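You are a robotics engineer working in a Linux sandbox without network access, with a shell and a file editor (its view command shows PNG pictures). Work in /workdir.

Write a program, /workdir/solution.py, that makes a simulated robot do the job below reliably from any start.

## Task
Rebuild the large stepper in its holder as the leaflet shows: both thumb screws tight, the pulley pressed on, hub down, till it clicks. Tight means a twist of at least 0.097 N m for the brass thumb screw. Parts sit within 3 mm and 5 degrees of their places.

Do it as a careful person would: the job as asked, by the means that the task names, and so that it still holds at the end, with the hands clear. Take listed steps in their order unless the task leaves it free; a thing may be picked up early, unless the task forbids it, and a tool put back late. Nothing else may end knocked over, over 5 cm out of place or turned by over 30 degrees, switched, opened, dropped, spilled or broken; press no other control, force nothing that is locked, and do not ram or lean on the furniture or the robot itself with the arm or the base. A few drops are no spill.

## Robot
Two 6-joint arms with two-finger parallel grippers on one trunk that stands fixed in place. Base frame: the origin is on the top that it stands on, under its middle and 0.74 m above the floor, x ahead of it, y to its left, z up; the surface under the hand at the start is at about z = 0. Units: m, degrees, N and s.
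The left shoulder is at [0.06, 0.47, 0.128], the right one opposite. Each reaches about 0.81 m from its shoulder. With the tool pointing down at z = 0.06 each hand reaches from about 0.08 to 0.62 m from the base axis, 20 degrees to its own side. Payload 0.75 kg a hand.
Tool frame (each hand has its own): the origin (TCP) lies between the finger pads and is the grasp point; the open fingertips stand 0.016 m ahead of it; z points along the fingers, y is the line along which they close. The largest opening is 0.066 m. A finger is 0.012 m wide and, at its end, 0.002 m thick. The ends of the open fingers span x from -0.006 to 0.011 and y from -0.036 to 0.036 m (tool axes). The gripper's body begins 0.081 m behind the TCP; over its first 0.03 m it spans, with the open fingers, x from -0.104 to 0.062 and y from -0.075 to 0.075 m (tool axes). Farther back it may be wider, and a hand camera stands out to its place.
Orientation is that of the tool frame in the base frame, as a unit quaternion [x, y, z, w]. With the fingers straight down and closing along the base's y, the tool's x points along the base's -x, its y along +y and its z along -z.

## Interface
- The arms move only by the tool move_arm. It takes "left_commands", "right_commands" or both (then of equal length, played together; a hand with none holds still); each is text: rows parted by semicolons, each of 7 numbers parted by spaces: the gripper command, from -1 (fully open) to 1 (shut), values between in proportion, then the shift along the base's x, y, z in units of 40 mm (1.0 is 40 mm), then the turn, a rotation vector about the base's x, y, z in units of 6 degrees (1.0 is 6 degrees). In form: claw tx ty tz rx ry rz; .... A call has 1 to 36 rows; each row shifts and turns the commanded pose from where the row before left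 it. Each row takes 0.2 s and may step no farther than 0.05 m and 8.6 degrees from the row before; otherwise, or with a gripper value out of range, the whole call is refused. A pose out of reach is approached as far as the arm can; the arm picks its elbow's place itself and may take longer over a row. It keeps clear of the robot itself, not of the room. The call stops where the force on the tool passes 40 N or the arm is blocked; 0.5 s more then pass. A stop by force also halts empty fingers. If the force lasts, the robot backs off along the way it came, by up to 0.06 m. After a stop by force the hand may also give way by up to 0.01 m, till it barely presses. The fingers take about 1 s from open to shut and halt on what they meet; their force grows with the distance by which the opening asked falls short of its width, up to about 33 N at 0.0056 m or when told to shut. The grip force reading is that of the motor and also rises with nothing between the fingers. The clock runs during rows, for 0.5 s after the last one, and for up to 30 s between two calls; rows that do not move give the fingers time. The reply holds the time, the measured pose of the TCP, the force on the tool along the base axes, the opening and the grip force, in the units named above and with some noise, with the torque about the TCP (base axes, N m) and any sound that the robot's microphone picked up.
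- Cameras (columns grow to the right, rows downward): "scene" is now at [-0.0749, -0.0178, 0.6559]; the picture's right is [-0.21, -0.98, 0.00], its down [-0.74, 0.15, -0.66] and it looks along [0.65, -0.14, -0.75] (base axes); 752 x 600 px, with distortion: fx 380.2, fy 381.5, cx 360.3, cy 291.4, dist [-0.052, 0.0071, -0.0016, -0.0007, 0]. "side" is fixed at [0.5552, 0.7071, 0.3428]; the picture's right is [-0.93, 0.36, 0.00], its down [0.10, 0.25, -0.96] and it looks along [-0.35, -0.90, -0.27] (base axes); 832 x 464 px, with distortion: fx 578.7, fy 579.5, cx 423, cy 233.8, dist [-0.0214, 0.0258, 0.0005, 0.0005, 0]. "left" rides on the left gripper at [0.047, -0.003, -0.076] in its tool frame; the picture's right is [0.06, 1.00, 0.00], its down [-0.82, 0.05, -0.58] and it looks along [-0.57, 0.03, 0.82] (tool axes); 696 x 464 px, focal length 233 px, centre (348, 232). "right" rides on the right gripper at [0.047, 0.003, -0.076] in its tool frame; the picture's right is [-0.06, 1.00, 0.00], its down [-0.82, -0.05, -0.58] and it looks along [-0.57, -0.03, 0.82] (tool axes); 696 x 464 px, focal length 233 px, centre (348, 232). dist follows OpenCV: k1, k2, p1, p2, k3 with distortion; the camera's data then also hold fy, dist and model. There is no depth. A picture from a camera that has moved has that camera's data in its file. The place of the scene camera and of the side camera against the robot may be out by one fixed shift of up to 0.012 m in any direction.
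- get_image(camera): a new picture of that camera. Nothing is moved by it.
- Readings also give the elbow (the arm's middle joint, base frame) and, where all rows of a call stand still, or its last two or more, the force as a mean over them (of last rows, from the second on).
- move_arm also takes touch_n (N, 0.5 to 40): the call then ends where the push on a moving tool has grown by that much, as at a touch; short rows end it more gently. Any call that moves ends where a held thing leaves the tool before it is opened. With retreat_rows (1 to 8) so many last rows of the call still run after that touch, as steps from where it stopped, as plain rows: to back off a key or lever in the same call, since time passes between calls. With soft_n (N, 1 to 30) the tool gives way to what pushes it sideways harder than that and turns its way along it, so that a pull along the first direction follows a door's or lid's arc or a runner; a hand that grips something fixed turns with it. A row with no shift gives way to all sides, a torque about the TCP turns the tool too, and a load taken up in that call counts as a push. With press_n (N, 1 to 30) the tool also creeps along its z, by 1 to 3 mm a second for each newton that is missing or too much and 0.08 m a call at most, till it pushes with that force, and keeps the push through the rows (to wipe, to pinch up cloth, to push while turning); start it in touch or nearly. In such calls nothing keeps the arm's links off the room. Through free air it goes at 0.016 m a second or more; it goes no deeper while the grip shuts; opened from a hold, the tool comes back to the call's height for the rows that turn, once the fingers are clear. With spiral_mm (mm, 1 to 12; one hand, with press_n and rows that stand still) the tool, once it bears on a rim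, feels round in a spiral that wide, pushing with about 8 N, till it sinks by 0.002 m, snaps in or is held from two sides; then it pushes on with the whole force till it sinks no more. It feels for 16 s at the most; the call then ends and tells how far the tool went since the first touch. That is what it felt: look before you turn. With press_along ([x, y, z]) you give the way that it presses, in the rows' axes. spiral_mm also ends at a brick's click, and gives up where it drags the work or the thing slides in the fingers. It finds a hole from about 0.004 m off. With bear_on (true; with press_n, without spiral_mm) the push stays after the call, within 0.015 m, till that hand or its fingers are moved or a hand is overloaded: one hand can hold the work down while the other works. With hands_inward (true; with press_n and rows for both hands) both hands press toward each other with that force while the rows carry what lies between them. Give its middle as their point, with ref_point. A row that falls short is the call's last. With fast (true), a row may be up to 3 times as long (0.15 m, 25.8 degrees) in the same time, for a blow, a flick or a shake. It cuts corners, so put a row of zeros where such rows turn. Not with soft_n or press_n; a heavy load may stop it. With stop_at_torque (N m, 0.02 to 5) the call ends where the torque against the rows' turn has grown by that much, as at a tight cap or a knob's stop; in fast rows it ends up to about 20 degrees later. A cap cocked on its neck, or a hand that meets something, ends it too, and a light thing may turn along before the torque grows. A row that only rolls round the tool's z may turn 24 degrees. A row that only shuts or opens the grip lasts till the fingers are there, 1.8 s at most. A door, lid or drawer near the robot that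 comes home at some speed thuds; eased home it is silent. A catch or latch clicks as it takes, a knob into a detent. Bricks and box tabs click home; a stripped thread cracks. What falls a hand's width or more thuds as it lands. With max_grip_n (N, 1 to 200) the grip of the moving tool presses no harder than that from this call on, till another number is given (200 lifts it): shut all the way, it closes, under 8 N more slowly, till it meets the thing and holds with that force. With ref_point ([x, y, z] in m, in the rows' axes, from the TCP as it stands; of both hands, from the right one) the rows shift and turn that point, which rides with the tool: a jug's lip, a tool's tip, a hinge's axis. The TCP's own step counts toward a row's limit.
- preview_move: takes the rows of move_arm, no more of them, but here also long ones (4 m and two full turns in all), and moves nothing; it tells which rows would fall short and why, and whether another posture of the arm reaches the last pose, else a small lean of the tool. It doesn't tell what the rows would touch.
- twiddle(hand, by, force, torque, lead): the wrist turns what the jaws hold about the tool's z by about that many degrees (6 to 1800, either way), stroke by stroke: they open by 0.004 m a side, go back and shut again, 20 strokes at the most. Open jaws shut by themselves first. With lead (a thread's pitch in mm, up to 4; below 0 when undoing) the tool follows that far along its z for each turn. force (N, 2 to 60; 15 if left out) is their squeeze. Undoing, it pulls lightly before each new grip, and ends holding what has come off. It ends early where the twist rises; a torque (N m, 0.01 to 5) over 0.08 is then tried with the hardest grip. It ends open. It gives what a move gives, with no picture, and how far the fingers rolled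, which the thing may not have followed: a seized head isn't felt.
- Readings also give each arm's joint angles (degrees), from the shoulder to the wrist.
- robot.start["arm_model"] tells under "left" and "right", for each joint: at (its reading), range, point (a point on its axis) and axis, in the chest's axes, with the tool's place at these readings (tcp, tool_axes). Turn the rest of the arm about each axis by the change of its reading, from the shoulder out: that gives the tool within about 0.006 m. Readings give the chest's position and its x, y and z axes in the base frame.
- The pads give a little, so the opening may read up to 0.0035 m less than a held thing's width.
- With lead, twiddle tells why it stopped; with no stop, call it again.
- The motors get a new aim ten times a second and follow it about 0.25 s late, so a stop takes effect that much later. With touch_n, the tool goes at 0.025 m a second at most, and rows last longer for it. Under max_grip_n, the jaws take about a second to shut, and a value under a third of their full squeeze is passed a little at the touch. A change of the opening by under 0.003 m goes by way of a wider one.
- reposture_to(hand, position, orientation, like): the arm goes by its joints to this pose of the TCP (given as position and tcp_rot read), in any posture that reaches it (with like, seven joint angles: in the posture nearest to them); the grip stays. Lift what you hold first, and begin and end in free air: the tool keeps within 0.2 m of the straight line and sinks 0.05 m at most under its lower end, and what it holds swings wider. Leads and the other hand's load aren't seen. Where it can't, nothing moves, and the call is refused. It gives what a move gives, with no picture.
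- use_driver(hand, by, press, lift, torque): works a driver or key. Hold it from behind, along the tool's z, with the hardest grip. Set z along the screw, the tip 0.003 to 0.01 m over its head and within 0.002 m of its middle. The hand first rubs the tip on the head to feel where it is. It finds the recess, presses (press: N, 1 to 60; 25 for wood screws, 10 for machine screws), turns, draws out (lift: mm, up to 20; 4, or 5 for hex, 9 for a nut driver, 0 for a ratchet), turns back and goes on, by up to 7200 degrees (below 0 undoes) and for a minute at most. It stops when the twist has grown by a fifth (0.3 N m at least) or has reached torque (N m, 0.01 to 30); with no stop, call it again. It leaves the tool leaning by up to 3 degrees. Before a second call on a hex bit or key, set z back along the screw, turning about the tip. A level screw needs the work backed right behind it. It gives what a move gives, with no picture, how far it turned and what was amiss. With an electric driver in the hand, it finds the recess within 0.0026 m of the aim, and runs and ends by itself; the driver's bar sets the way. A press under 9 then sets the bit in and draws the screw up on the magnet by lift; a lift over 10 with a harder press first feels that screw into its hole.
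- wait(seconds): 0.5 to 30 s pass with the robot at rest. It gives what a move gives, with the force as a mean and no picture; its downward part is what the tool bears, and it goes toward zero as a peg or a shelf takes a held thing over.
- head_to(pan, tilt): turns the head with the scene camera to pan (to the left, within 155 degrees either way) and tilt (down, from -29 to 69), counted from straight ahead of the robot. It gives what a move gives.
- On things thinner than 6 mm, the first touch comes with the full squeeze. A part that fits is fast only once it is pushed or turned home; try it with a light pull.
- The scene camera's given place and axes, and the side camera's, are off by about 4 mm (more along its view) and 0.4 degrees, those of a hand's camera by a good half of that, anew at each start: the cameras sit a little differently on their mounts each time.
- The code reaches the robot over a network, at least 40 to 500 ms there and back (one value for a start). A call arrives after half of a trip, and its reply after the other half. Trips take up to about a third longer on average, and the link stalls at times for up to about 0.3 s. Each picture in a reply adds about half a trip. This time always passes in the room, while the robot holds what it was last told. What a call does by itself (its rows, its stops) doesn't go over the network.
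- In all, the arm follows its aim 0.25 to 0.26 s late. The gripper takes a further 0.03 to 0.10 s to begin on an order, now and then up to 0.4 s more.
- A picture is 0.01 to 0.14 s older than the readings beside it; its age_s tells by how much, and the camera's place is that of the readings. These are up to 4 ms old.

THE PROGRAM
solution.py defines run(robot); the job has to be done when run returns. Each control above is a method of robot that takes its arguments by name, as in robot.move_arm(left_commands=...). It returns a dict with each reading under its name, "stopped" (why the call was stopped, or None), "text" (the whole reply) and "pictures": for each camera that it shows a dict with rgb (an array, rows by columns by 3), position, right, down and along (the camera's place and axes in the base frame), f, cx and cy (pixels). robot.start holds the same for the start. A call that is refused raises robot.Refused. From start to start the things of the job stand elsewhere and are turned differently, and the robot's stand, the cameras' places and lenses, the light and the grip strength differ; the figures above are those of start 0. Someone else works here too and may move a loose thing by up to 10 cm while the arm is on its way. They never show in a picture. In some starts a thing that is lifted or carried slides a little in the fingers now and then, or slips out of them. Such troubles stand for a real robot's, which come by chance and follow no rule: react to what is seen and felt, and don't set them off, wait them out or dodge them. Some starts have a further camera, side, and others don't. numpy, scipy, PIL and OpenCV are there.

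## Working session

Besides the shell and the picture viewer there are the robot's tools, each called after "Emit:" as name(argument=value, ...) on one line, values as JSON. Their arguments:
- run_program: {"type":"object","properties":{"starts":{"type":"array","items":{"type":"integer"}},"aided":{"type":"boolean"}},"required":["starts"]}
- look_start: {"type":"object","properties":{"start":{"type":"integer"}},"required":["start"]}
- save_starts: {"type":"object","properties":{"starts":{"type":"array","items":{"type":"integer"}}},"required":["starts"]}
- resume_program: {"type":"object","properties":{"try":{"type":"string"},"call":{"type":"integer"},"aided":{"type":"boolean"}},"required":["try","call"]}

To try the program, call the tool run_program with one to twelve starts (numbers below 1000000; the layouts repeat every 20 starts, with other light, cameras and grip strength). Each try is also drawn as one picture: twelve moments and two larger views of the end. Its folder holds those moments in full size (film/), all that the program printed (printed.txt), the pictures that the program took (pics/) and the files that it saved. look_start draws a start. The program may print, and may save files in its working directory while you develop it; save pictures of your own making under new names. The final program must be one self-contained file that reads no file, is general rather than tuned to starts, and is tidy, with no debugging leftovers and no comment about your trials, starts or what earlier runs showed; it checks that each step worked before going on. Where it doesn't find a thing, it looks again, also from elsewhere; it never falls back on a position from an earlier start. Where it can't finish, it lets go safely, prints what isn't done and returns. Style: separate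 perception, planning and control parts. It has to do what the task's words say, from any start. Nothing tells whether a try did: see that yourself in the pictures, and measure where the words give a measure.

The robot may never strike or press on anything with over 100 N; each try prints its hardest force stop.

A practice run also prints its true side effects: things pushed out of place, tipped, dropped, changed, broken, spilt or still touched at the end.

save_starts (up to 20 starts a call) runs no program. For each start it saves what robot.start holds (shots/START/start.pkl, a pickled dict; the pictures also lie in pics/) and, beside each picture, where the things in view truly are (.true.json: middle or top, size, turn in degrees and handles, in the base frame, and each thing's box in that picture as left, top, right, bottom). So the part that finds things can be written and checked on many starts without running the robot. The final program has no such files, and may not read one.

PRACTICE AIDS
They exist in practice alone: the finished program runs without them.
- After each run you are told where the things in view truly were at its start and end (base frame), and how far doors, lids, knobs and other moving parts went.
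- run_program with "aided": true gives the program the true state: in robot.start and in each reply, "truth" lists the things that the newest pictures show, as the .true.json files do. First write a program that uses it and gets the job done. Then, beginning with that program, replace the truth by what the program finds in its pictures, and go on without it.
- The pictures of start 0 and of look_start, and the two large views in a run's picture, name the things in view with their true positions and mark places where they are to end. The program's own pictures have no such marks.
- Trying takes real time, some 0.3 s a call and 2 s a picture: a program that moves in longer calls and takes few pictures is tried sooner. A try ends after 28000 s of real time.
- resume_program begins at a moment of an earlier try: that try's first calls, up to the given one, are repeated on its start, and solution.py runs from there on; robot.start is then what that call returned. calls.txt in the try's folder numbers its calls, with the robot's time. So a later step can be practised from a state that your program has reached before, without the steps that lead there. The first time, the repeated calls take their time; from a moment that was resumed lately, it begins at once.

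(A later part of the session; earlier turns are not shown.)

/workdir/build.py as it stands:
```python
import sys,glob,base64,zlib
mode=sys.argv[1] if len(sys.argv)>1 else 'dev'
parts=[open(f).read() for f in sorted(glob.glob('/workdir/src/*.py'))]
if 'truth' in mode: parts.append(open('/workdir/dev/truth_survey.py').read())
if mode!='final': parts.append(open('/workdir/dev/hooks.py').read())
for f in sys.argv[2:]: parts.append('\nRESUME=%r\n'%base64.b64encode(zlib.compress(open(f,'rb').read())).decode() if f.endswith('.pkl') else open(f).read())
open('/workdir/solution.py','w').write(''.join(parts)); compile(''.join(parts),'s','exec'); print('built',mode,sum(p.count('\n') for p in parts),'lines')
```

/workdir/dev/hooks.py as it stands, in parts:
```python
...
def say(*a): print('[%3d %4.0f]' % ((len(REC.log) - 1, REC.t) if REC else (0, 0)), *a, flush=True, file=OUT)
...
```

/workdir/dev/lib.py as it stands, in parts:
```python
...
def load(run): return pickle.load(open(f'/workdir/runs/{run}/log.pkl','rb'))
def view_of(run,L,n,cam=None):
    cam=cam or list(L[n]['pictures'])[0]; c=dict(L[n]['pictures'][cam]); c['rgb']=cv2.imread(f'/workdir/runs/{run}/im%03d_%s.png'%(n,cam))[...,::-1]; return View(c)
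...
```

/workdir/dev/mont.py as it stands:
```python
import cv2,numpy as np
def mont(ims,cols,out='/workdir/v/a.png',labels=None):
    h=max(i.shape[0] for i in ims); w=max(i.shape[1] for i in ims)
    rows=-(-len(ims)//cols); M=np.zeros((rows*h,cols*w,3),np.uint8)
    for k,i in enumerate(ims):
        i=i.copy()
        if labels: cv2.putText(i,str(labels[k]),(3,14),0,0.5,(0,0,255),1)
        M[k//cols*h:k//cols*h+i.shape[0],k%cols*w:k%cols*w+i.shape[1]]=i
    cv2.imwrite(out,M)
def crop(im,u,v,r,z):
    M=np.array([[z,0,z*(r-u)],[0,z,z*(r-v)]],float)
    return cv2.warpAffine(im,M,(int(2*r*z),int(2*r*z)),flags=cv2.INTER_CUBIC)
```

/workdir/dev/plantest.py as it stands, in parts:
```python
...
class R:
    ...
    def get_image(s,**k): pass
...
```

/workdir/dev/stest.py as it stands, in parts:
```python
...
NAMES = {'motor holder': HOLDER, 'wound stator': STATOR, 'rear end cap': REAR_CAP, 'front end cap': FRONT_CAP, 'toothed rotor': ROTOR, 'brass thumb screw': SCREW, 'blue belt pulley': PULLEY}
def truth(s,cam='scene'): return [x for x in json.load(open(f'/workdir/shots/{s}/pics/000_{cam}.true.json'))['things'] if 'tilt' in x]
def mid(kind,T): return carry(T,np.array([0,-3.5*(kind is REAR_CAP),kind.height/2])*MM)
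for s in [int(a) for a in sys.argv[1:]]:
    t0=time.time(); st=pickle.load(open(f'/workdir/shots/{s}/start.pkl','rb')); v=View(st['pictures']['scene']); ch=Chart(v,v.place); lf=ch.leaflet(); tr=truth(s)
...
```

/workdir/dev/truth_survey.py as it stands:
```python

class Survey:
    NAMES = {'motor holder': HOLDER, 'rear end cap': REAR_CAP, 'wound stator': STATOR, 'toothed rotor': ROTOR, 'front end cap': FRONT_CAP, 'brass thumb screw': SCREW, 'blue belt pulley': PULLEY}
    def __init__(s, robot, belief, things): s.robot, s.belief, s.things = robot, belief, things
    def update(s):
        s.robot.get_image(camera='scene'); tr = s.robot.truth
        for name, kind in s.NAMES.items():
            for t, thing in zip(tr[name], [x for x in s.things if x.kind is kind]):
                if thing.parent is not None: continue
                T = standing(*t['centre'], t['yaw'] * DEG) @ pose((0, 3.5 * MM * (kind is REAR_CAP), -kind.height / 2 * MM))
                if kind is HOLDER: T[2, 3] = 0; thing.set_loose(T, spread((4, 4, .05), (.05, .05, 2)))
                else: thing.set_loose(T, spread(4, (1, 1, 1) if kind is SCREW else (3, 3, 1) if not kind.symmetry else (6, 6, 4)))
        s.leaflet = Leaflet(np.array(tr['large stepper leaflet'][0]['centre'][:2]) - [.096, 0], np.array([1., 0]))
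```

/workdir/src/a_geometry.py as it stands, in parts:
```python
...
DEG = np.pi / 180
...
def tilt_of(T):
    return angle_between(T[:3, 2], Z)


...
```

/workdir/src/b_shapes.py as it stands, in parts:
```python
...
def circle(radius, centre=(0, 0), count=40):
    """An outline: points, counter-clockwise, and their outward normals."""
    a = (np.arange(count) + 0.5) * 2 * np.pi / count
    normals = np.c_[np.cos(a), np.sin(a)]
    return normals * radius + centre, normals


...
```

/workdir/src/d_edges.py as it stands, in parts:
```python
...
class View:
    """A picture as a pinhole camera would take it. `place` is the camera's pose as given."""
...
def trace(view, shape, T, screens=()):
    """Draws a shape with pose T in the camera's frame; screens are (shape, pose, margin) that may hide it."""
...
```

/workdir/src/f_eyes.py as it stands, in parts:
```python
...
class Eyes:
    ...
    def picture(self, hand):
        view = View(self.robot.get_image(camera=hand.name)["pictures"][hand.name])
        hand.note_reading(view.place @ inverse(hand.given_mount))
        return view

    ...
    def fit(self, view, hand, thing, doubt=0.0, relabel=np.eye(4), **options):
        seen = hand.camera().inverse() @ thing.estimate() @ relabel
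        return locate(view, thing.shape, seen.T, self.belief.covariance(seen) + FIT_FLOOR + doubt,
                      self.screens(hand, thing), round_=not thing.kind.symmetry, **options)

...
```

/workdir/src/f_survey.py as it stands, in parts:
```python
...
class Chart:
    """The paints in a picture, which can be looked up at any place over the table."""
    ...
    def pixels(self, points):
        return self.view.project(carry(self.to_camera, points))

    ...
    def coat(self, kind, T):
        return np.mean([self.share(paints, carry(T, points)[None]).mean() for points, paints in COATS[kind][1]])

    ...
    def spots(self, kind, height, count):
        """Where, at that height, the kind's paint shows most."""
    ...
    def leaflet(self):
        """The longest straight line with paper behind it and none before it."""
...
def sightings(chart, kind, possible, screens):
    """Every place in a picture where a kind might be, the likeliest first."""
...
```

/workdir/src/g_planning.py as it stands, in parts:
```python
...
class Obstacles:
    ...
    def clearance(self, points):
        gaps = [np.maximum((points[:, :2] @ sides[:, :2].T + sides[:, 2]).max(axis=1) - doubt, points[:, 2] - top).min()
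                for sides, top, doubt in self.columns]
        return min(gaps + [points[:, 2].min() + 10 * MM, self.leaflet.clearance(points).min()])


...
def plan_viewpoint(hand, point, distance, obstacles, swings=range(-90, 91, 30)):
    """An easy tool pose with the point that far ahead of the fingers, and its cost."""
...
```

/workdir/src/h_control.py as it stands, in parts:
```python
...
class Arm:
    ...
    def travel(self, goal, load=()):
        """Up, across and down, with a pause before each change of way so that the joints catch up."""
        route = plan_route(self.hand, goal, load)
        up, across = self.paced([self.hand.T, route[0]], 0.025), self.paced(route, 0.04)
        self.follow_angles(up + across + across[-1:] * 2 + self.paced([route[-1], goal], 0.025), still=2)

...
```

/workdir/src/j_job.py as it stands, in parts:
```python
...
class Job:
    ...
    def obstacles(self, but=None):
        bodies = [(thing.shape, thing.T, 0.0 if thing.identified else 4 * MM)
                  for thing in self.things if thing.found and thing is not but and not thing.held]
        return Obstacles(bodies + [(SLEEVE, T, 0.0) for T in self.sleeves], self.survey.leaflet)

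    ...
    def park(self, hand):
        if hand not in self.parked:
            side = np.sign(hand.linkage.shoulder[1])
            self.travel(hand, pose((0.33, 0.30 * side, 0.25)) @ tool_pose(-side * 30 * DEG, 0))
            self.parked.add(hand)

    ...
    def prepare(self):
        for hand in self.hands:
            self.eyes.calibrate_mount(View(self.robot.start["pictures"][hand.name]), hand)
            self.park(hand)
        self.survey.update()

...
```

View /workdir/v/a.png

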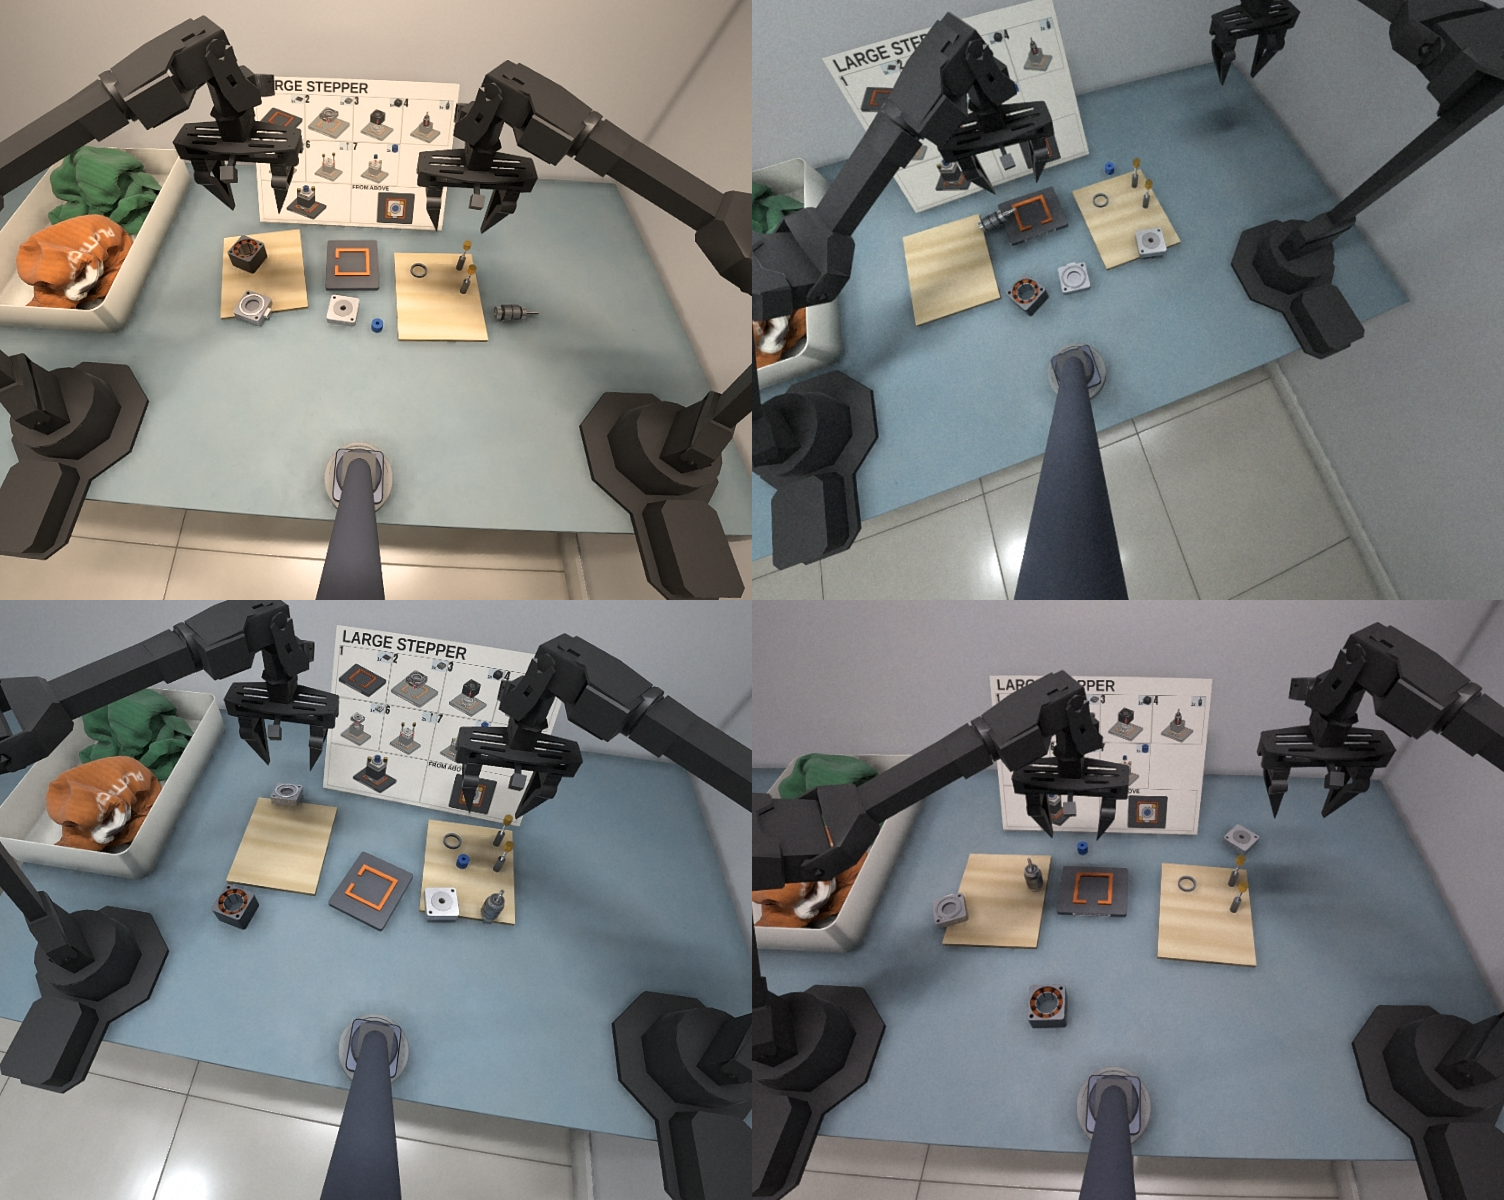

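```bash
cd /workdir && cat > dev/sdbg.py <<'E'
from lib import *
from stest import NAMES,truth,mid
E
sed -i 's/^for s in \[int(a) for a in sys.argv\[1:\]\]:/for s in [int(a) for a in sys.argv[1:]] if __name__=="__main__" else []:/' dev/stest.py
cat >> dev/sdbg.py <<'E'
name=[n for n in NAMES if sys.argv[1] in n][0]; kind=NAMES[name]; ims=[]
for s in map(int,sys.argv[2:]):
    st=pickle.load(open(f'/workdir/shots/{s}/start.pkl','rb')); v=View(st['pictures']['scene']); ch=Chart(v,v.place); lf=ch.leaflet()
    poss=lambda p: lf.clearance(p[None]*[1,1,0])[0]>0 and np.hypot(p[0]-.06,abs(p[1])-.47)>.16 and p[0]>.09
    t=[x for x in truth(s) if x['name']==name][0]; print(s,t['centre'],t['yaw'],t['tilt'])
    sp=[p for p in ch.spots(kind,.034,12) if poss(p)]; print(np.array(sp)[:5,:2].round(3).tolist())
    S=sightings(ch,kind,poss,())
    for g in S[:3]: print('   ',mid(kind,g.T).round(3).tolist(),'%.2f sup %.2f sur %.1f coat %.2f tilt %.0f'%(g.score,g.fit.support,g.fit.surprise,ch.coat(kind,g.T),tilt_of(g.T)/DEG))
    c=ch.pixels(np.array(t['centre'])); r=40; z=5
    im=crop(v.rgb[...,::-1].clip(0,255).astype(np.uint8),*c,r,z); ims.append(im.copy())
    G=[g for g in S if np.linalg.norm(ch.pixels(mid(kind,g.T))-c)<40]
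    if G:
        for p in trace(v,G[0].shape,G[0].fit.T).pixels: cv2.circle(im,tuple(((p-c+r)*z*16).astype(int)),16,(0,255,0),-1,cv2.LINE_AA,4)
    ims.append(im)
mont(ims,4)
E
cd dev && python sdbg.py stator 122 123 124 131 136 127
```

```text
122 [0.196, 0.273, 0.02] -12.0 0
[[0.678, 0.239], [0.567, -0.265], [0.642, 0.392], [0.678, -0.337], [0.204, 0.287]]
    [0.679, -0.333, 0.025] 0.48 sup 0.49 sur 0.9 coat 0.97 tilt 5
    [0.692, 0.251, 0.028] 0.47 sup 0.51 sur 2.1 coat 0.91 tilt 7
    [0.681, -0.334, 0.025] 0.45 sup 0.46 sur 0.6 coat 0.97 tilt 3
123 [0.141, 0.109, 0.02] 94.0 0
[[0.609, -0.46], [0.678, -0.346], [0.639, 0.458], [0.678, 0.425], [0.387, 0.074]]
    [0.635, 0.46, 0.024] 0.36 sup 0.37 sur 0.5 coat 0.92 tilt 1
    [0.635, 0.46, 0.024] 0.35 sup 0.37 sur 0.6 coat 0.92 tilt 2
    [0.657, -0.341, 0.025] 0.33 sup 0.39 sur 0.7 coat 0.76 tilt 4
124 [0.436, 0.324, 0.028] -47.0 13
[[0.426, 0.314], [0.642, 0.398], [0.555, -0.259], [0.678, -0.349], [0.678, 0.446]]
    [0.695, -0.346, 0.028] 0.44 sup 0.46 sur 1.6 coat 0.96 tilt 2
    [0.69, -0.343, 0.027] 0.43 sup 0.45 sur 1.6 coat 0.95 tilt 5
    [0.696, -0.36, 0.029] 0.40 sup 0.43 sur 2.2 coat 0.97 tilt 4
131 [0.176, 0.044, 0.02] -149.0 0
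[[0.318, 0.428], [0.555, 0.308], [0.462, 0.383], [0.366, -0.022], [0.39, 0.398]]
    [0.312, 0.425, 0.023] 0.37 sup 0.42 sur 0.9 coat 0.83 tilt 5
    [0.31, 0.436, 0.025] 0.37 sup 0.41 sur 1.2 coat 0.87 tilt 4
    [0.311, 0.426, 0.023] 0.37 sup 0.40 sur 0.9 coat 0.85 tilt 3
136 [0.277, 0.093, 0.02] -93.0 0
[[0.633, -0.253], [0.678, -0.265], [0.624, 0.284], [0.678, 0.299], [0.285, 0.089]]
    [0.693, 0.309, 0.027] 0.48 sup 0.50 sur 1.7 coat 0.95 tilt 5
    [0.649, -0.253, 0.026] 0.45 sup 0.47 sur 1.7 coat 0.94 tilt 9
    [0.665, 0.298, 0.022] 0.44 sup 0.46 sur 1.4 coat 0.97 tilt 6
127 [0.46, 0.206, 0.027] -34.0 13
[[0.462, 0.206], [0.678, 0.365], [0.54, -0.319], [0.651, -0.397], [0.51, -0.163]]
    [0.458, 0.203, 0.022] 0.52 sup 0.55 sur 1.3 coat 0.91 tilt 7
    [0.458, 0.203, 0.022] 0.51 sup 0.54 sur 1.1 coat 0.93 tilt 5
    [0.458, 0.203, 0.022] 0.49 sup 0.52 sur 1.8 coat 0.93 tilt 8
```

```bash
cd /workdir && cat > dev/x_collect.py <<'E'

class Survey:
    def __init__(s, robot, belief, things): s.robot = robot
    def update(s):
        s.robot.head_to(pan=0, tilt=58)
        v = View(s.robot.get_image(camera='scene')['pictures']['scene']); s.leaflet = Chart(v, v.place).leaflet()
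def _collect(job):
    job.prepare()
    for hand in job.hands:
        side = np.sign(hand.linkage.shoulder[1])
        for p in (0.2, 0.16 * side, 0), (0.42, 0.16 * side, 0):
            T, cost = plan_viewpoint(hand, np.array(p), 0.22, job.obstacles())
            say('VIEW', cost, T[:3, 3])
            job.travel(hand, T); job.eyes.picture(hand)
        job.park(hand)
Job.run = _collect
E
python build.py dev dev/x_collect.py
```

```text
built dev 1839 lines
```

Emit:
run_program(starts=[200,202,203,204,207,210,211,215,218,219], aided=true)

```text
start 200: the program ran to its end; ended at 31 s after 14 calls; force stops 0; side effects: none; picture: runs/015_start200/film.png
truly, at the start (base frame, m): motor holder middle [0.42, 0.038, 0.009], turned -176.0 degrees; rear end cap middle [0.293, 0.219, 0.018], turned -18.0 degrees; wound stator middle [0.415, 0.257, 0.029], turned 68.0 degrees; toothed rotor middle [0.314, -0.292, 0.016], turned 3.0 degrees; front end cap middle [0.302, 0.048, 0.01], turned -6.0 degrees; brass thumb screw middle [0.423, -0.189, 0.049], turned -87.0 degrees; brass thumb screw middle [0.363, -0.192, 0.049], turned -87.0 degrees; blue belt pulley middle [0.273, -0.02, 0.009], turned -55.0 degrees; large stepper parts board middle [0.355, -0.14, 0.022], turned -87.0 degrees; large stepper parts board middle [0.392, 0.224, 0.005], turned -77.0 degrees; large stepper leaflet middle [0.63, 0.05, 0.133], turned -90.0 degrees
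truly, at the end (base frame, m): motor holder middle [0.42, 0.038, 0.009], turned -176.0 degrees; rear end cap middle [0.293, 0.219, 0.018], turned -18.0 degrees; wound stator middle [0.415, 0.257, 0.029], turned 68.0 degrees; toothed rotor middle [0.314, -0.292, 0.016], turned 3.0 degrees; front end cap middle [0.302, 0.048, 0.01], turned -6.0 degrees; brass thumb screw middle [0.423, -0.189, 0.049], turned -87.0 degrees; brass thumb screw middle [0.363, -0.192, 0.049], turned -87.0 degrees; blue belt pulley middle [0.273, -0.02, 0.009], turned -55.0 degrees; large stepper parts board middle [0.392, 0.224, 0.005], turned -77.0 degrees; large stepper parts board middle [0.355, -0.14, 0.022], turned -87.0 degrees; orange t-shirt middle [0.353, 0.592, 0.048], its own corners (two of the hem, then the upper outer ends) [[0.447, 0.601, 0.008], [0.343, 0.573, 0.006], [0.434, 0.721, 0.016], [0.422, 0.533, 0.005]], the middle of its top edge [0.243, 0.625, 0.009], 12% lying open; white laundry basket middle [0.455, 0.615, 0.043], turned -90.0 degrees; large stepper leaflet middle [0.63, 0.05, 0.133], turned -90.0 degrees
END steps 0 calls 15 robot 31 s real 29 s cpu 2 s

start 202: the program ran to its end; ended at 35 s after 14 calls; force stops 0; side effects: none; picture: runs/015_start202/film.png
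truly, at the start (base frame, m): motor holder middle [0.278, 0.045, 0.009], turned 160.0 degrees; rear end cap middle [0.476, 0.255, 0.015], turned 92.0 degrees; wound stator middle [0.195, 0.273, 0.02], turned -12.0 degrees; toothed rotor middle [0.259, -0.166, 0.052], turned 153.0 degrees; front end cap middle [0.263, -0.081, 0.019], turned -80.0 degrees; brass thumb screw middle [0.42, -0.182, 0.049], turned -90.0 degrees; brass thumb screw middle [0.36, -0.182, 0.049], turned -90.0 degrees; blue belt pulley middle [0.36, -0.116, 0.018], turned 53.0 degrees; large stepper parts board middle [0.355, -0.13, 0.022], turned -90.0 degrees; large stepper parts board middle [0.355, 0.23, 0.005], turned -90.0 degrees; large stepper leaflet middle [0.591, -0.03, 0.133], turned -95.0 degrees
truly, at the end (base frame, m): motor holder middle [0.278, 0.045, 0.009], turned 160.0 degrees; rear end cap middle [0.476, 0.255, 0.015], turned 92.0 degrees; wound stator middle [0.195, 0.273, 0.02], turned -12.0 degrees; toothed rotor middle [0.259, -0.166, 0.052], turned 153.0 degrees; front end cap middle [0.263, -0.081, 0.019], turned -80.0 degrees; brass thumb screw middle [0.42, -0.182, 0.049], turned -90.0 degrees; brass thumb screw middle [0.36, -0.182, 0.049], turned -90.0 degrees; blue belt pulley middle [0.36, -0.116, 0.018], turned 53.0 degrees; large stepper parts board middle [0.355, 0.23, 0.005], turned -90.0 degrees; large stepper parts board middle [0.355, -0.13, 0.022], turned -90.0 degrees; orange t-shirt middle [0.353, 0.593, 0.048], its own corners (two of the hem, then the upper outer ends) [[0.447, 0.601, 0.008], [0.342, 0.573, 0.006], [0.433, 0.722, 0.016], [0.422, 0.533, 0.005]], the middle of its top edge [0.242, 0.625, 0.009], 12% lying open; white laundry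 basket middle [0.455, 0.615, 0.043], turned -90.0 degrees; large stepper leaflet middle [0.591, -0.03, 0.133], turned -95.0 degrees; green t-shirt middle [0.561, 0.621, 0.05], its own corners (two of the hem, then the upper outer ends) [[0.463, 0.664, 0.006], [0.495, 0.646, 0.005], [0.464, 0.581, 0.034], [0.465, 0.596, 0.008]], the middle of its top edge [0.62, 0.6, 0.082], 13% lying open
END steps 0 calls 15 robot 35 s real 31 s cpu 2 s

start 203: the program ran to its end; ended at 32 s after 14 calls; force stops 0; side effects: none; picture: runs/015_start203/film.png
truly, at the start (base frame, m): motor holder middle [0.377, 0.052, 0.009], turned -91.0 degrees; rear end cap middle [0.318, 0.315, 0.018], turned 111.0 degrees; wound stator middle [0.141, 0.109, 0.02], turned 94.0 degrees; toothed rotor middle [0.379, 0.164, 0.052], turned -94.0 degrees; front end cap middle [0.517, -0.25, 0.01], turned -132.0 degrees; brass thumb screw middle [0.4, -0.215, 0.049], turned -94.0 degrees; brass thumb screw middle [0.34, -0.211, 0.049], turned -94.0 degrees; blue belt pulley middle [0.482, 0.082, 0.009], turned -35.0 degrees; large stepper parts board middle [0.339, -0.159, 0.022], turned -94.0 degrees; large stepper parts board middle [0.355, 0.23, 0.005], turned -90.0 degrees; large stepper leaflet middle [0.63, 0.05, 0.133], turned -90.0 degrees
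truly, at the end (base frame, m): motor holder middle [0.377, 0.052, 0.009], turned -91.0 degrees; rear end cap middle [0.318, 0.315, 0.018], turned 111.0 degrees; wound stator middle [0.141, 0.109, 0.02], turned 94.0 degrees; toothed rotor middle [0.379, 0.164, 0.052], turned -94.0 degrees; front end cap middle [0.517, -0.25, 0.01], turned -132.0 degrees; brass thumb screw middle [0.4, -0.215, 0.049], turned -94.0 degrees; brass thumb screw middle [0.34, -0.211, 0.049], turned -94.0 degrees; blue belt pulley middle [0.482, 0.082, 0.009], turned -35.0 degrees; large stepper parts board middle [0.355, 0.23, 0.005], turned -90.0 degrees; large stepper parts board middle [0.339, -0.159, 0.022], turned -94.0 degrees; orange t-shirt middle [0.353, 0.592, 0.048], its own corners (two of the hem, then the upper outer ends) [[0.447, 0.601, 0.008], [0.343, 0.573, 0.006], [0.434, 0.721, 0.016], [0.422, 0.533, 0.005]], the middle of its top edge [0.243, 0.625, 0.009], 12% lying open; white laundry basket middle [0.455, 0.615, 0.043], turned -90.0 degrees; large stepper leaflet middle [0.63, 0.05, 0.133], turned -90.0 degrees; green t-shirt middle [0.561, 0.621, 0.05], its own corners (two of the hem, then the upper outer ends) [[0.463, 0.664, 0.006], [0.495, 0.645, 0.005], [0.464, 0.581, 0.034], [0.465, 0.596, 0.008]], the middle of its top edge [0.62, 0.6, 0.082], 13% lying open
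END steps 0 calls 15 robot 32 s real 31 s cpu 2 s

start 204: the program ran to its end; ended at 32 s after 14 calls; force stops 0; side effects: none; picture: runs/015_start204/film.png
truly, at the start (base frame, m): motor holder middle [0.377, 0.051, 0.009], turned -95.0 degrees; rear end cap middle [0.267, 0.093, 0.009], turned -175.0 degrees; wound stator middle [0.436, 0.324, 0.028], turned -47.0 degrees; toothed rotor middle [0.306, 0.242, 0.052], turned -176.0 degrees; front end cap middle [0.305, -0.093, 0.019], turned -67.0 degrees; brass thumb screw middle [0.444, -0.202, 0.049], turned -101.0 degrees; brass thumb screw middle [0.385, -0.191, 0.049], turned -101.0 degrees; blue belt pulley middle [0.24, -0.019, 0.009], turned -149.0 degrees; large stepper parts board middle [0.39, -0.139, 0.022], turned -101.0 degrees; large stepper parts board middle [0.353, 0.239, 0.005], turned -94.0 degrees; large stepper leaflet middle [0.625, 0.025, 0.133], turned -90.0 degrees
truly, at the end (base frame, m): motor holder middle [0.377, 0.051, 0.009], turned -95.0 degrees; rear end cap middle [0.267, 0.093, 0.009], turned -175.0 degrees; wound stator middle [0.436, 0.324, 0.028], turned -47.0 degrees; toothed rotor middle [0.306, 0.242, 0.052], turned -176.0 degrees; front end cap middle [0.305, -0.093, 0.019], turned -67.0 degrees; brass thumb screw middle [0.444, -0.202, 0.049], turned -101.0 degrees; brass thumb screw middle [0.385, -0.191, 0.049], turned -101.0 degrees; blue belt pulley middle [0.24, -0.019, 0.009], turned -149.0 degrees; large stepper parts board middle [0.353, 0.239, 0.005], turned -94.0 degrees; large stepper parts board middle [0.39, -0.139, 0.022], turned -101.0 degrees; orange t-shirt middle [0.353, 0.592, 0.048], its own corners (two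 of the hem, then the upper outer ends) [[0.447, 0.601, 0.008], [0.343, 0.573, 0.006], [0.434, 0.721, 0.016], [0.422, 0.533, 0.005]], the middle of its top edge [0.243, 0.625, 0.009], 12% lying open; white laundry basket middle [0.455, 0.615, 0.043], turned -90.0 degrees; large stepper leaflet middle [0.625, 0.025, 0.133], turned -90.0 degrees
END steps 0 calls 15 robot 31 s real 31 s cpu 2 s

start 207: the program ran to its end; ended at 30 s after 14 calls; force stops 0; side effects: none; picture: runs/015_start207/film.png
truly, at the start (base frame, m): motor holder middle [0.44, 0.049, 0.009], turned 79.0 degrees; rear end cap middle [0.268, 0.235, 0.018], turned 133.0 degrees; wound stator middle [0.46, 0.206, 0.027], turned -34.0 degrees; toothed rotor middle [0.261, 0.085, 0.043], turned 3.0 degrees; front end cap middle [0.205, -0.136, 0.01], turned 99.0 degrees; brass thumb screw middle [0.444, -0.215, 0.049], turned -94.0 degrees; brass thumb screw middle [0.384, -0.21, 0.049], turned -94.0 degrees; blue belt pulley middle [0.238, -0.208, 0.009], turned 123.0 degrees; large stepper parts board middle [0.349, 0.241, 0.005], turned -99.0 degrees; large stepper parts board middle [0.383, -0.158, 0.022], turned -94.0 degrees; large stepper leaflet middle [0.623, 0.033, 0.133], turned -91.0 degrees; orange t-shirt middle [0.353, 0.592, 0.048], its own corners (two of the hem, then the upper outer ends) [[0.447, 0.601, 0.008], [0.343, 0.573, 0.006], [0.434, 0.721, 0.016], [0.422, 0.533, 0.005]], the middle of its top edge [0.243, 0.625, 0.009], 12% lying open
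truly, at the end (base frame, m): motor holder middle [0.44, 0.049, 0.009], turned 79.0 degrees; rear end cap middle [0.268, 0.235, 0.018], turned 133.0 degrees; wound stator middle [0.46, 0.206, 0.027], turned -34.0 degrees; toothed rotor middle [0.261, 0.085, 0.043], turned 3.0 degrees; front end cap middle [0.205, -0.136, 0.01], turned 99.0 degrees; brass thumb screw middle [0.444, -0.215, 0.049], turned -94.0 degrees; brass thumb screw middle [0.384, -0.21, 0.049], turned -94.0 degrees; blue belt pulley middle [0.238, -0.208, 0.009], turned 123.0 degrees; large stepper parts board middle [0.349, 0.241, 0.005], turned -99.0 degrees; large stepper parts board middle [0.383, -0.158, 0.022], turned -94.0 degrees; orange t-shirt middle [0.353, 0.592, 0.048], its own corners (two of the hem, then the upper outer ends) [[0.447, 0.601, 0.008], [0.343, 0.573, 0.006], [0.434, 0.721, 0.016], [0.422, 0.533, 0.005]], the middle of its top edge [0.243, 0.625, 0.009], 12% lying open; white laundry basket middle [0.455, 0.615, 0.043], turned -90.0 degrees; large stepper leaflet middle [0.623, 0.033, 0.133], turned -91.0 degrees; green t-shirt middle [0.561, 0.621, 0.05], its own corners (two of the hem, then the upper outer ends) [[0.463, 0.664, 0.006], [0.495, 0.645, 0.005], [0.464, 0.581, 0.034], [0.465, 0.596, 0.008]], the middle of its top edge [0.62, 0.6, 0.082], 13% lying open
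END steps 0 calls 15 robot 30 s real 28 s cpu 2 s

start 210: the program ran to its end; ended at 32 s after 14 calls; force stops 0; side effects: none; picture: runs/015_start210/film.png
truly, at the start (base frame, m): motor holder middle [0.269, 0.03, 0.009], turned 2.0 degrees; rear end cap middle [0.2, 0.195, 0.009], turned -149.0 degrees; wound stator middle [0.434, 0.326, 0.029], turned 154.0 degrees; toothed rotor middle [0.179, -0.156, 0.016], turned -90.0 degrees; front end cap middle [0.468, 0.064, 0.01], turned 84.0 degrees; brass thumb screw middle [0.42, -0.183, 0.049], turned -87.0 degrees; brass thumb screw middle [0.36, -0.187, 0.049], turned -87.0 degrees; blue belt pulley middle [0.383, -0.278, 0.009], turned -173.0 degrees; large stepper parts board middle [0.352, -0.135, 0.022], turned -87.0 degrees; large stepper parts board middle [0.351, 0.256, 0.005], turned -79.0 degrees; large stepper leaflet middle [0.627, 0.048, 0.133], turned -88.0 degrees
truly, at the end (base frame, m): motor holder middle [0.269, 0.03, 0.009], turned 2.0 degrees; rear end cap middle [0.2, 0.195, 0.009], turned -149.0 degrees; wound stator middle [0.434, 0.326, 0.029], turned 154.0 degrees; toothed rotor middle [0.179, -0.156, 0.016], turned -90.0 degrees; front end cap middle [0.468, 0.064, 0.01], turned 84.0 degrees; brass thumb screw middle [0.42, -0.183, 0.049], turned -87.0 degrees; brass thumb screw middle [0.36, -0.187, 0.049], turned -87.0 degrees; blue belt pulley middle [0.383, -0.278, 0.009], turned -173.0 degrees; large stepper parts board middle [0.351, 0.256, 0.005], turned -79.0 degrees; large stepper parts board middle [0.352, -0.135, 0.022], turned -87.0 degrees; orange t-shirt middle [0.353, 0.592, 0.048], its own corners (two of the hem, then the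 upper outer ends) [[0.447, 0.601, 0.008], [0.343, 0.573, 0.006], [0.434, 0.721, 0.016], [0.422, 0.533, 0.005]], the middle of its top edge [0.243, 0.625, 0.009], 12% lying open; white laundry basket middle [0.455, 0.615, 0.043], turned -90.0 degrees; large stepper leaflet middle [0.627, 0.048, 0.133], turned -88.0 degrees
END steps 0 calls 15 robot 32 s real 30 s cpu 2 s

start 211: the program ran to its end; ended at 30 s after 14 calls; force stops 0; side effects: none; picture: runs/015_start211/film.png
truly, at the start (base frame, m): motor holder middle [0.36, -0.013, 0.009], turned -88.0 degrees; rear end cap middle [0.186, -0.052, 0.009], turned 84.0 degrees; wound stator middle [0.176, 0.044, 0.02], turned -149.0 degrees; toothed rotor middle [0.367, 0.058, 0.023], turned 21.0 degrees; front end cap middle [0.2, -0.225, 0.019], turned -102.0 degrees; brass thumb screw middle [0.354, -0.252, 0.049], turned -88.0 degrees; brass thumb screw middle [0.294, -0.253, 0.049], turned -88.0 degrees; blue belt pulley middle [0.42, -0.216, 0.009], turned -65.0 degrees; large stepper parts board middle [0.3, 0.183, 0.005], turned -90.0 degrees; large stepper leaflet middle [0.568, 0.028, 0.133], turned -87.0 degrees; large stepper parts board middle [0.287, -0.202, 0.022], turned -88.0 degrees
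truly, at the end (base frame, m): motor holder middle [0.36, -0.013, 0.009], turned -88.0 degrees; rear end cap middle [0.186, -0.052, 0.009], turned 84.0 degrees; wound stator middle [0.176, 0.044, 0.02], turned -149.0 degrees; toothed rotor middle [0.367, 0.058, 0.023], turned 21.0 degrees; front end cap middle [0.2, -0.225, 0.019], turned -102.0 degrees; brass thumb screw middle [0.354, -0.252, 0.049], turned -88.0 degrees; brass thumb screw middle [0.294, -0.253, 0.049], turned -88.0 degrees; blue belt pulley middle [0.42, -0.216, 0.009], turned -65.0 degrees; large stepper parts board middle [0.287, -0.202, 0.022], turned -88.0 degrees; large stepper parts board middle [0.3, 0.183, 0.005], turned -90.0 degrees; orange t-shirt middle [0.303, 0.542, 0.048], its own corners (two of the hem, then the upper outer ends) [[0.397, 0.551, 0.008], [0.293, 0.523, 0.006], [0.383, 0.671, 0.016], [0.372, 0.483, 0.005]], the middle of its top edge [0.193, 0.575, 0.008], 12% lying open; white laundry basket middle [0.405, 0.565, 0.043], turned -90.0 degrees; green t-shirt middle [0.511, 0.571, 0.05], its own corners (two of the hem, then the upper outer ends) [[0.413, 0.614, 0.006], [0.445, 0.595, 0.005], [0.414, 0.531, 0.034], [0.415, 0.546, 0.008]], the middle of its top edge [0.57, 0.55, 0.082], 13% lying open; large stepper leaflet middle [0.568, 0.028, 0.133], turned -87.0 degrees
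END steps 0 calls 15 robot 30 s real 29 s cpu 2 s

start 215: the program ran to its end; ended at 31 s after 14 calls; force stops 0; side effects: none; picture: runs/015_start215/film.png
truly, at the start (base frame, m): motor holder middle [0.228, 0.035, 0.009], turned 12.0 degrees; rear end cap middle [0.351, 0.317, 0.017], turned 152.0 degrees; wound stator middle [0.383, 0.161, 0.029], turned -59.0 degrees; toothed rotor middle [0.244, -0.158, 0.052], turned 96.0 degrees; front end cap middle [0.409, 0.047, 0.01], turned 134.0 degrees; brass thumb screw middle [0.384, -0.187, 0.049], turned -78.0 degrees; brass thumb screw middle [0.326, -0.2, 0.049], turned -78.0 degrees; blue belt pulley middle [0.216, 0.137, 0.009], turned 163.0 degrees; large stepper parts board middle [0.313, 0.23, 0.005], turned -97.0 degrees; large stepper leaflet middle [0.58, 0.05, 0.133], turned -90.0 degrees; large stepper parts board middle [0.309, -0.151, 0.022], turned -78.0 degrees
truly, at the end (base frame, m): motor holder middle [0.228, 0.035, 0.009], turned 12.0 degrees; rear end cap middle [0.351, 0.317, 0.017], turned 152.0 degrees; wound stator middle [0.383, 0.161, 0.029], turned -59.0 degrees; toothed rotor middle [0.244, -0.158, 0.052], turned 96.0 degrees; front end cap middle [0.409, 0.047, 0.01], turned 134.0 degrees; brass thumb screw middle [0.384, -0.187, 0.049], turned -78.0 degrees; brass thumb screw middle [0.326, -0.2, 0.049], turned -78.0 degrees; blue belt pulley middle [0.216, 0.137, 0.009], turned 163.0 degrees; large stepper parts board middle [0.313, 0.23, 0.005], turned -97.0 degrees; large stepper parts board middle [0.309, -0.151, 0.022], turned -78.0 degrees; orange t-shirt middle [0.303, 0.592, 0.048], its own corners (two of the hem, then the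 upper outer ends) [[0.397, 0.601, 0.008], [0.293, 0.573, 0.006], [0.384, 0.721, 0.016], [0.372, 0.533, 0.005]], the middle of its top edge [0.193, 0.625, 0.009], 12% lying open; large stepper leaflet middle [0.58, 0.05, 0.133], turned -90.0 degrees; white laundry basket middle [0.405, 0.615, 0.043], turned -90.0 degrees; green t-shirt middle [0.511, 0.621, 0.05], its own corners (two of the hem, then the upper outer ends) [[0.413, 0.664, 0.006], [0.445, 0.645, 0.005], [0.414, 0.581, 0.034], [0.415, 0.596, 0.008]], the middle of its top edge [0.57, 0.6, 0.082], 13% lying open
END steps 0 calls 15 robot 31 s real 32 s cpu 1 s

start 218: the program ran to its end; ended at 34 s after 14 calls; force stops 0; side effects: none; picture: runs/015_start218/film.png
truly, at the start (base frame, m): motor holder middle [0.339, 0.034, 0.009], turned -176.0 degrees; rear end cap middle [0.472, 0.287, 0.018], turned -80.0 degrees; wound stator middle [0.428, 0.178, 0.029], turned 93.0 degrees; toothed rotor middle [0.332, 0.177, 0.052], turned 4.0 degrees; front end cap middle [0.164, -0.092, 0.01], turned 29.0 degrees; brass thumb screw middle [0.429, -0.196, 0.049], turned -91.0 degrees; brass thumb screw middle [0.369, -0.194, 0.049], turned -91.0 degrees; blue belt pulley middle [0.197, -0.21, 0.009], turned -149.0 degrees; large stepper parts board middle [0.36, 0.255, 0.005], turned -97.0 degrees; large stepper parts board middle [0.365, -0.142, 0.022], turned -91.0 degrees; large stepper leaflet middle [0.59, -0.001, 0.133], turned -90.0 degrees
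truly, at the end (base frame, m): motor holder middle [0.339, 0.034, 0.009], turned -176.0 degrees; rear end cap middle [0.472, 0.287, 0.018], turned -80.0 degrees; wound stator middle [0.428, 0.178, 0.029], turned 93.0 degrees; toothed rotor middle [0.332, 0.177, 0.052], turned 4.0 degrees; front end cap middle [0.164, -0.092, 0.01], turned 29.0 degrees; brass thumb screw middle [0.429, -0.196, 0.049], turned -91.0 degrees; brass thumb screw middle [0.369, -0.194, 0.049], turned -91.0 degrees; blue belt pulley middle [0.197, -0.21, 0.009], turned -149.0 degrees; large stepper parts board middle [0.36, 0.255, 0.005], turned -97.0 degrees; large stepper parts board middle [0.365, -0.142, 0.022], turned -91.0 degrees; orange t-shirt middle [0.353, 0.592, 0.048], its own corners (two of the hem, then the upper outer ends) [[0.447, 0.601, 0.008], [0.343, 0.573, 0.006], [0.434, 0.721, 0.016], [0.422, 0.533, 0.005]], the middle of its top edge [0.243, 0.625, 0.009], 12% lying open; white laundry basket middle [0.455, 0.615, 0.043], turned -90.0 degrees; large stepper leaflet middle [0.59, -0.001, 0.133], turned -90.0 degrees
END steps 0 calls 15 robot 33 s real 31 s cpu 2 s

start 219: the program ran to its end; ended at 30 s after 14 calls; force stops 0; side effects: none; picture: runs/015_start219/film.png
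truly, at the start (base frame, m): motor holder middle [0.324, 0.049, 0.009], turned 0.0 degrees; rear end cap middle [0.24, 0.157, 0.016], turned -169.0 degrees; wound stator middle [0.35, 0.202, 0.029], turned -142.0 degrees; toothed rotor middle [0.494, -0.288, 0.016], turned 21.0 degrees; front end cap middle [0.179, -0.243, 0.01], turned 61.0 degrees; brass thumb screw middle [0.42, -0.182, 0.049], turned -90.0 degrees; brass thumb screw middle [0.36, -0.182, 0.049], turned -90.0 degrees; blue belt pulley middle [0.335, -0.048, 0.018], turned 18.0 degrees; large stepper parts board middle [0.355, -0.13, 0.022], turned -90.0 degrees; large stepper parts board middle [0.344, 0.234, 0.005], turned -82.0 degrees; large stepper leaflet middle [0.605, 0.073, 0.133], turned -90.0 degrees
truly, at the end (base frame, m): motor holder middle [0.324, 0.049, 0.009], turned 0.0 degrees; rear end cap middle [0.24, 0.157, 0.016], turned -169.0 degrees; wound stator middle [0.35, 0.202, 0.029], turned -142.0 degrees; toothed rotor middle [0.494, -0.288, 0.016], turned 21.0 degrees; front end cap middle [0.179, -0.243, 0.01], turned 61.0 degrees; brass thumb screw middle [0.42, -0.182, 0.049], turned -90.0 degrees; brass thumb screw middle [0.36, -0.182, 0.049], turned -90.0 degrees; blue belt pulley middle [0.335, -0.048, 0.018], turned 18.0 degrees; large stepper parts board middle [0.344, 0.234, 0.005], turned -82.0 degrees; large stepper parts board middle [0.355, -0.13, 0.022], turned -90.0 degrees; orange t-shirt middle [0.353, 0.592, 0.048], its own corners (two of the hem, then the upper outer ends) [[0.447, 0.601, 0.008], [0.343, 0.573, 0.006], [0.434, 0.721, 0.016], [0.422, 0.533, 0.005]], the middle of its top edge [0.243, 0.625, 0.009], 12% lying open; large stepper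 leaflet middle [0.605, 0.073, 0.133], turned -90.0 degrees; white laundry basket middle [0.455, 0.615, 0.043], turned -90.0 degrees; green t-shirt middle [0.561, 0.621, 0.05], its own corners (two of the hem, then the upper outer ends) [[0.463, 0.664, 0.006], [0.495, 0.645, 0.005], [0.464, 0.581, 0.034], [0.465, 0.596, 0.008]], the middle of its top edge [0.62, 0.6, 0.082], 13% lying open
END steps 0 calls 15 robot 30 s real 30 s cpu 2 s
```

```bash
cd /workdir && grep -h VIEW runs/015_start200/trace.txt; cd dev && python - <<'E'
from lib import *
ims=[]
for r in ('015_start210','015_start211'):
    L,D=load(r)
    ns=[n for n,e in enumerate(L) if e['call']=='get_image']
    print(ns,[ (n,e['call'],list(e['pictures'])) for n,e in enumerate(L) if e['call']=='head_to'])
    for n in (ns[0],ns[1],ns[4]):
        im=view_of(r,L,n).rgb[...,::-1].clip(0,255).astype(np.uint8); ims.append(cv2.resize(im,(640,int(640*im.shape[0]/im.shape[1]))))
ims=[cv2.copyMakeBorder(i,0,510-i.shape[0],0,0,0) if i.shape[0]<510 else i[:510] for i in ims]
cv2.imwrite('/workdir/v/a.png',np.vstack([np.hstack(ims[:3]),np.hstack(ims[3:])]))
E
```

```text
[  4    8] VIEW 0.0 [0.21 0.14 0.22]
[  6   13] VIEW 0.04386490844928604 [0.4  0.18 0.22]
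[  9   20] VIEW 0.0 [ 0.21 -0.14  0.22]
[ 11   24] VIEW 0.04386490844928604 [ 0.4  -0.18  0.22]
[4, 6, 8, 11, 13] [(3, 'head_to', [])]
[4, 6, 8, 11, 13] [(3, 'head_to', [])]
```

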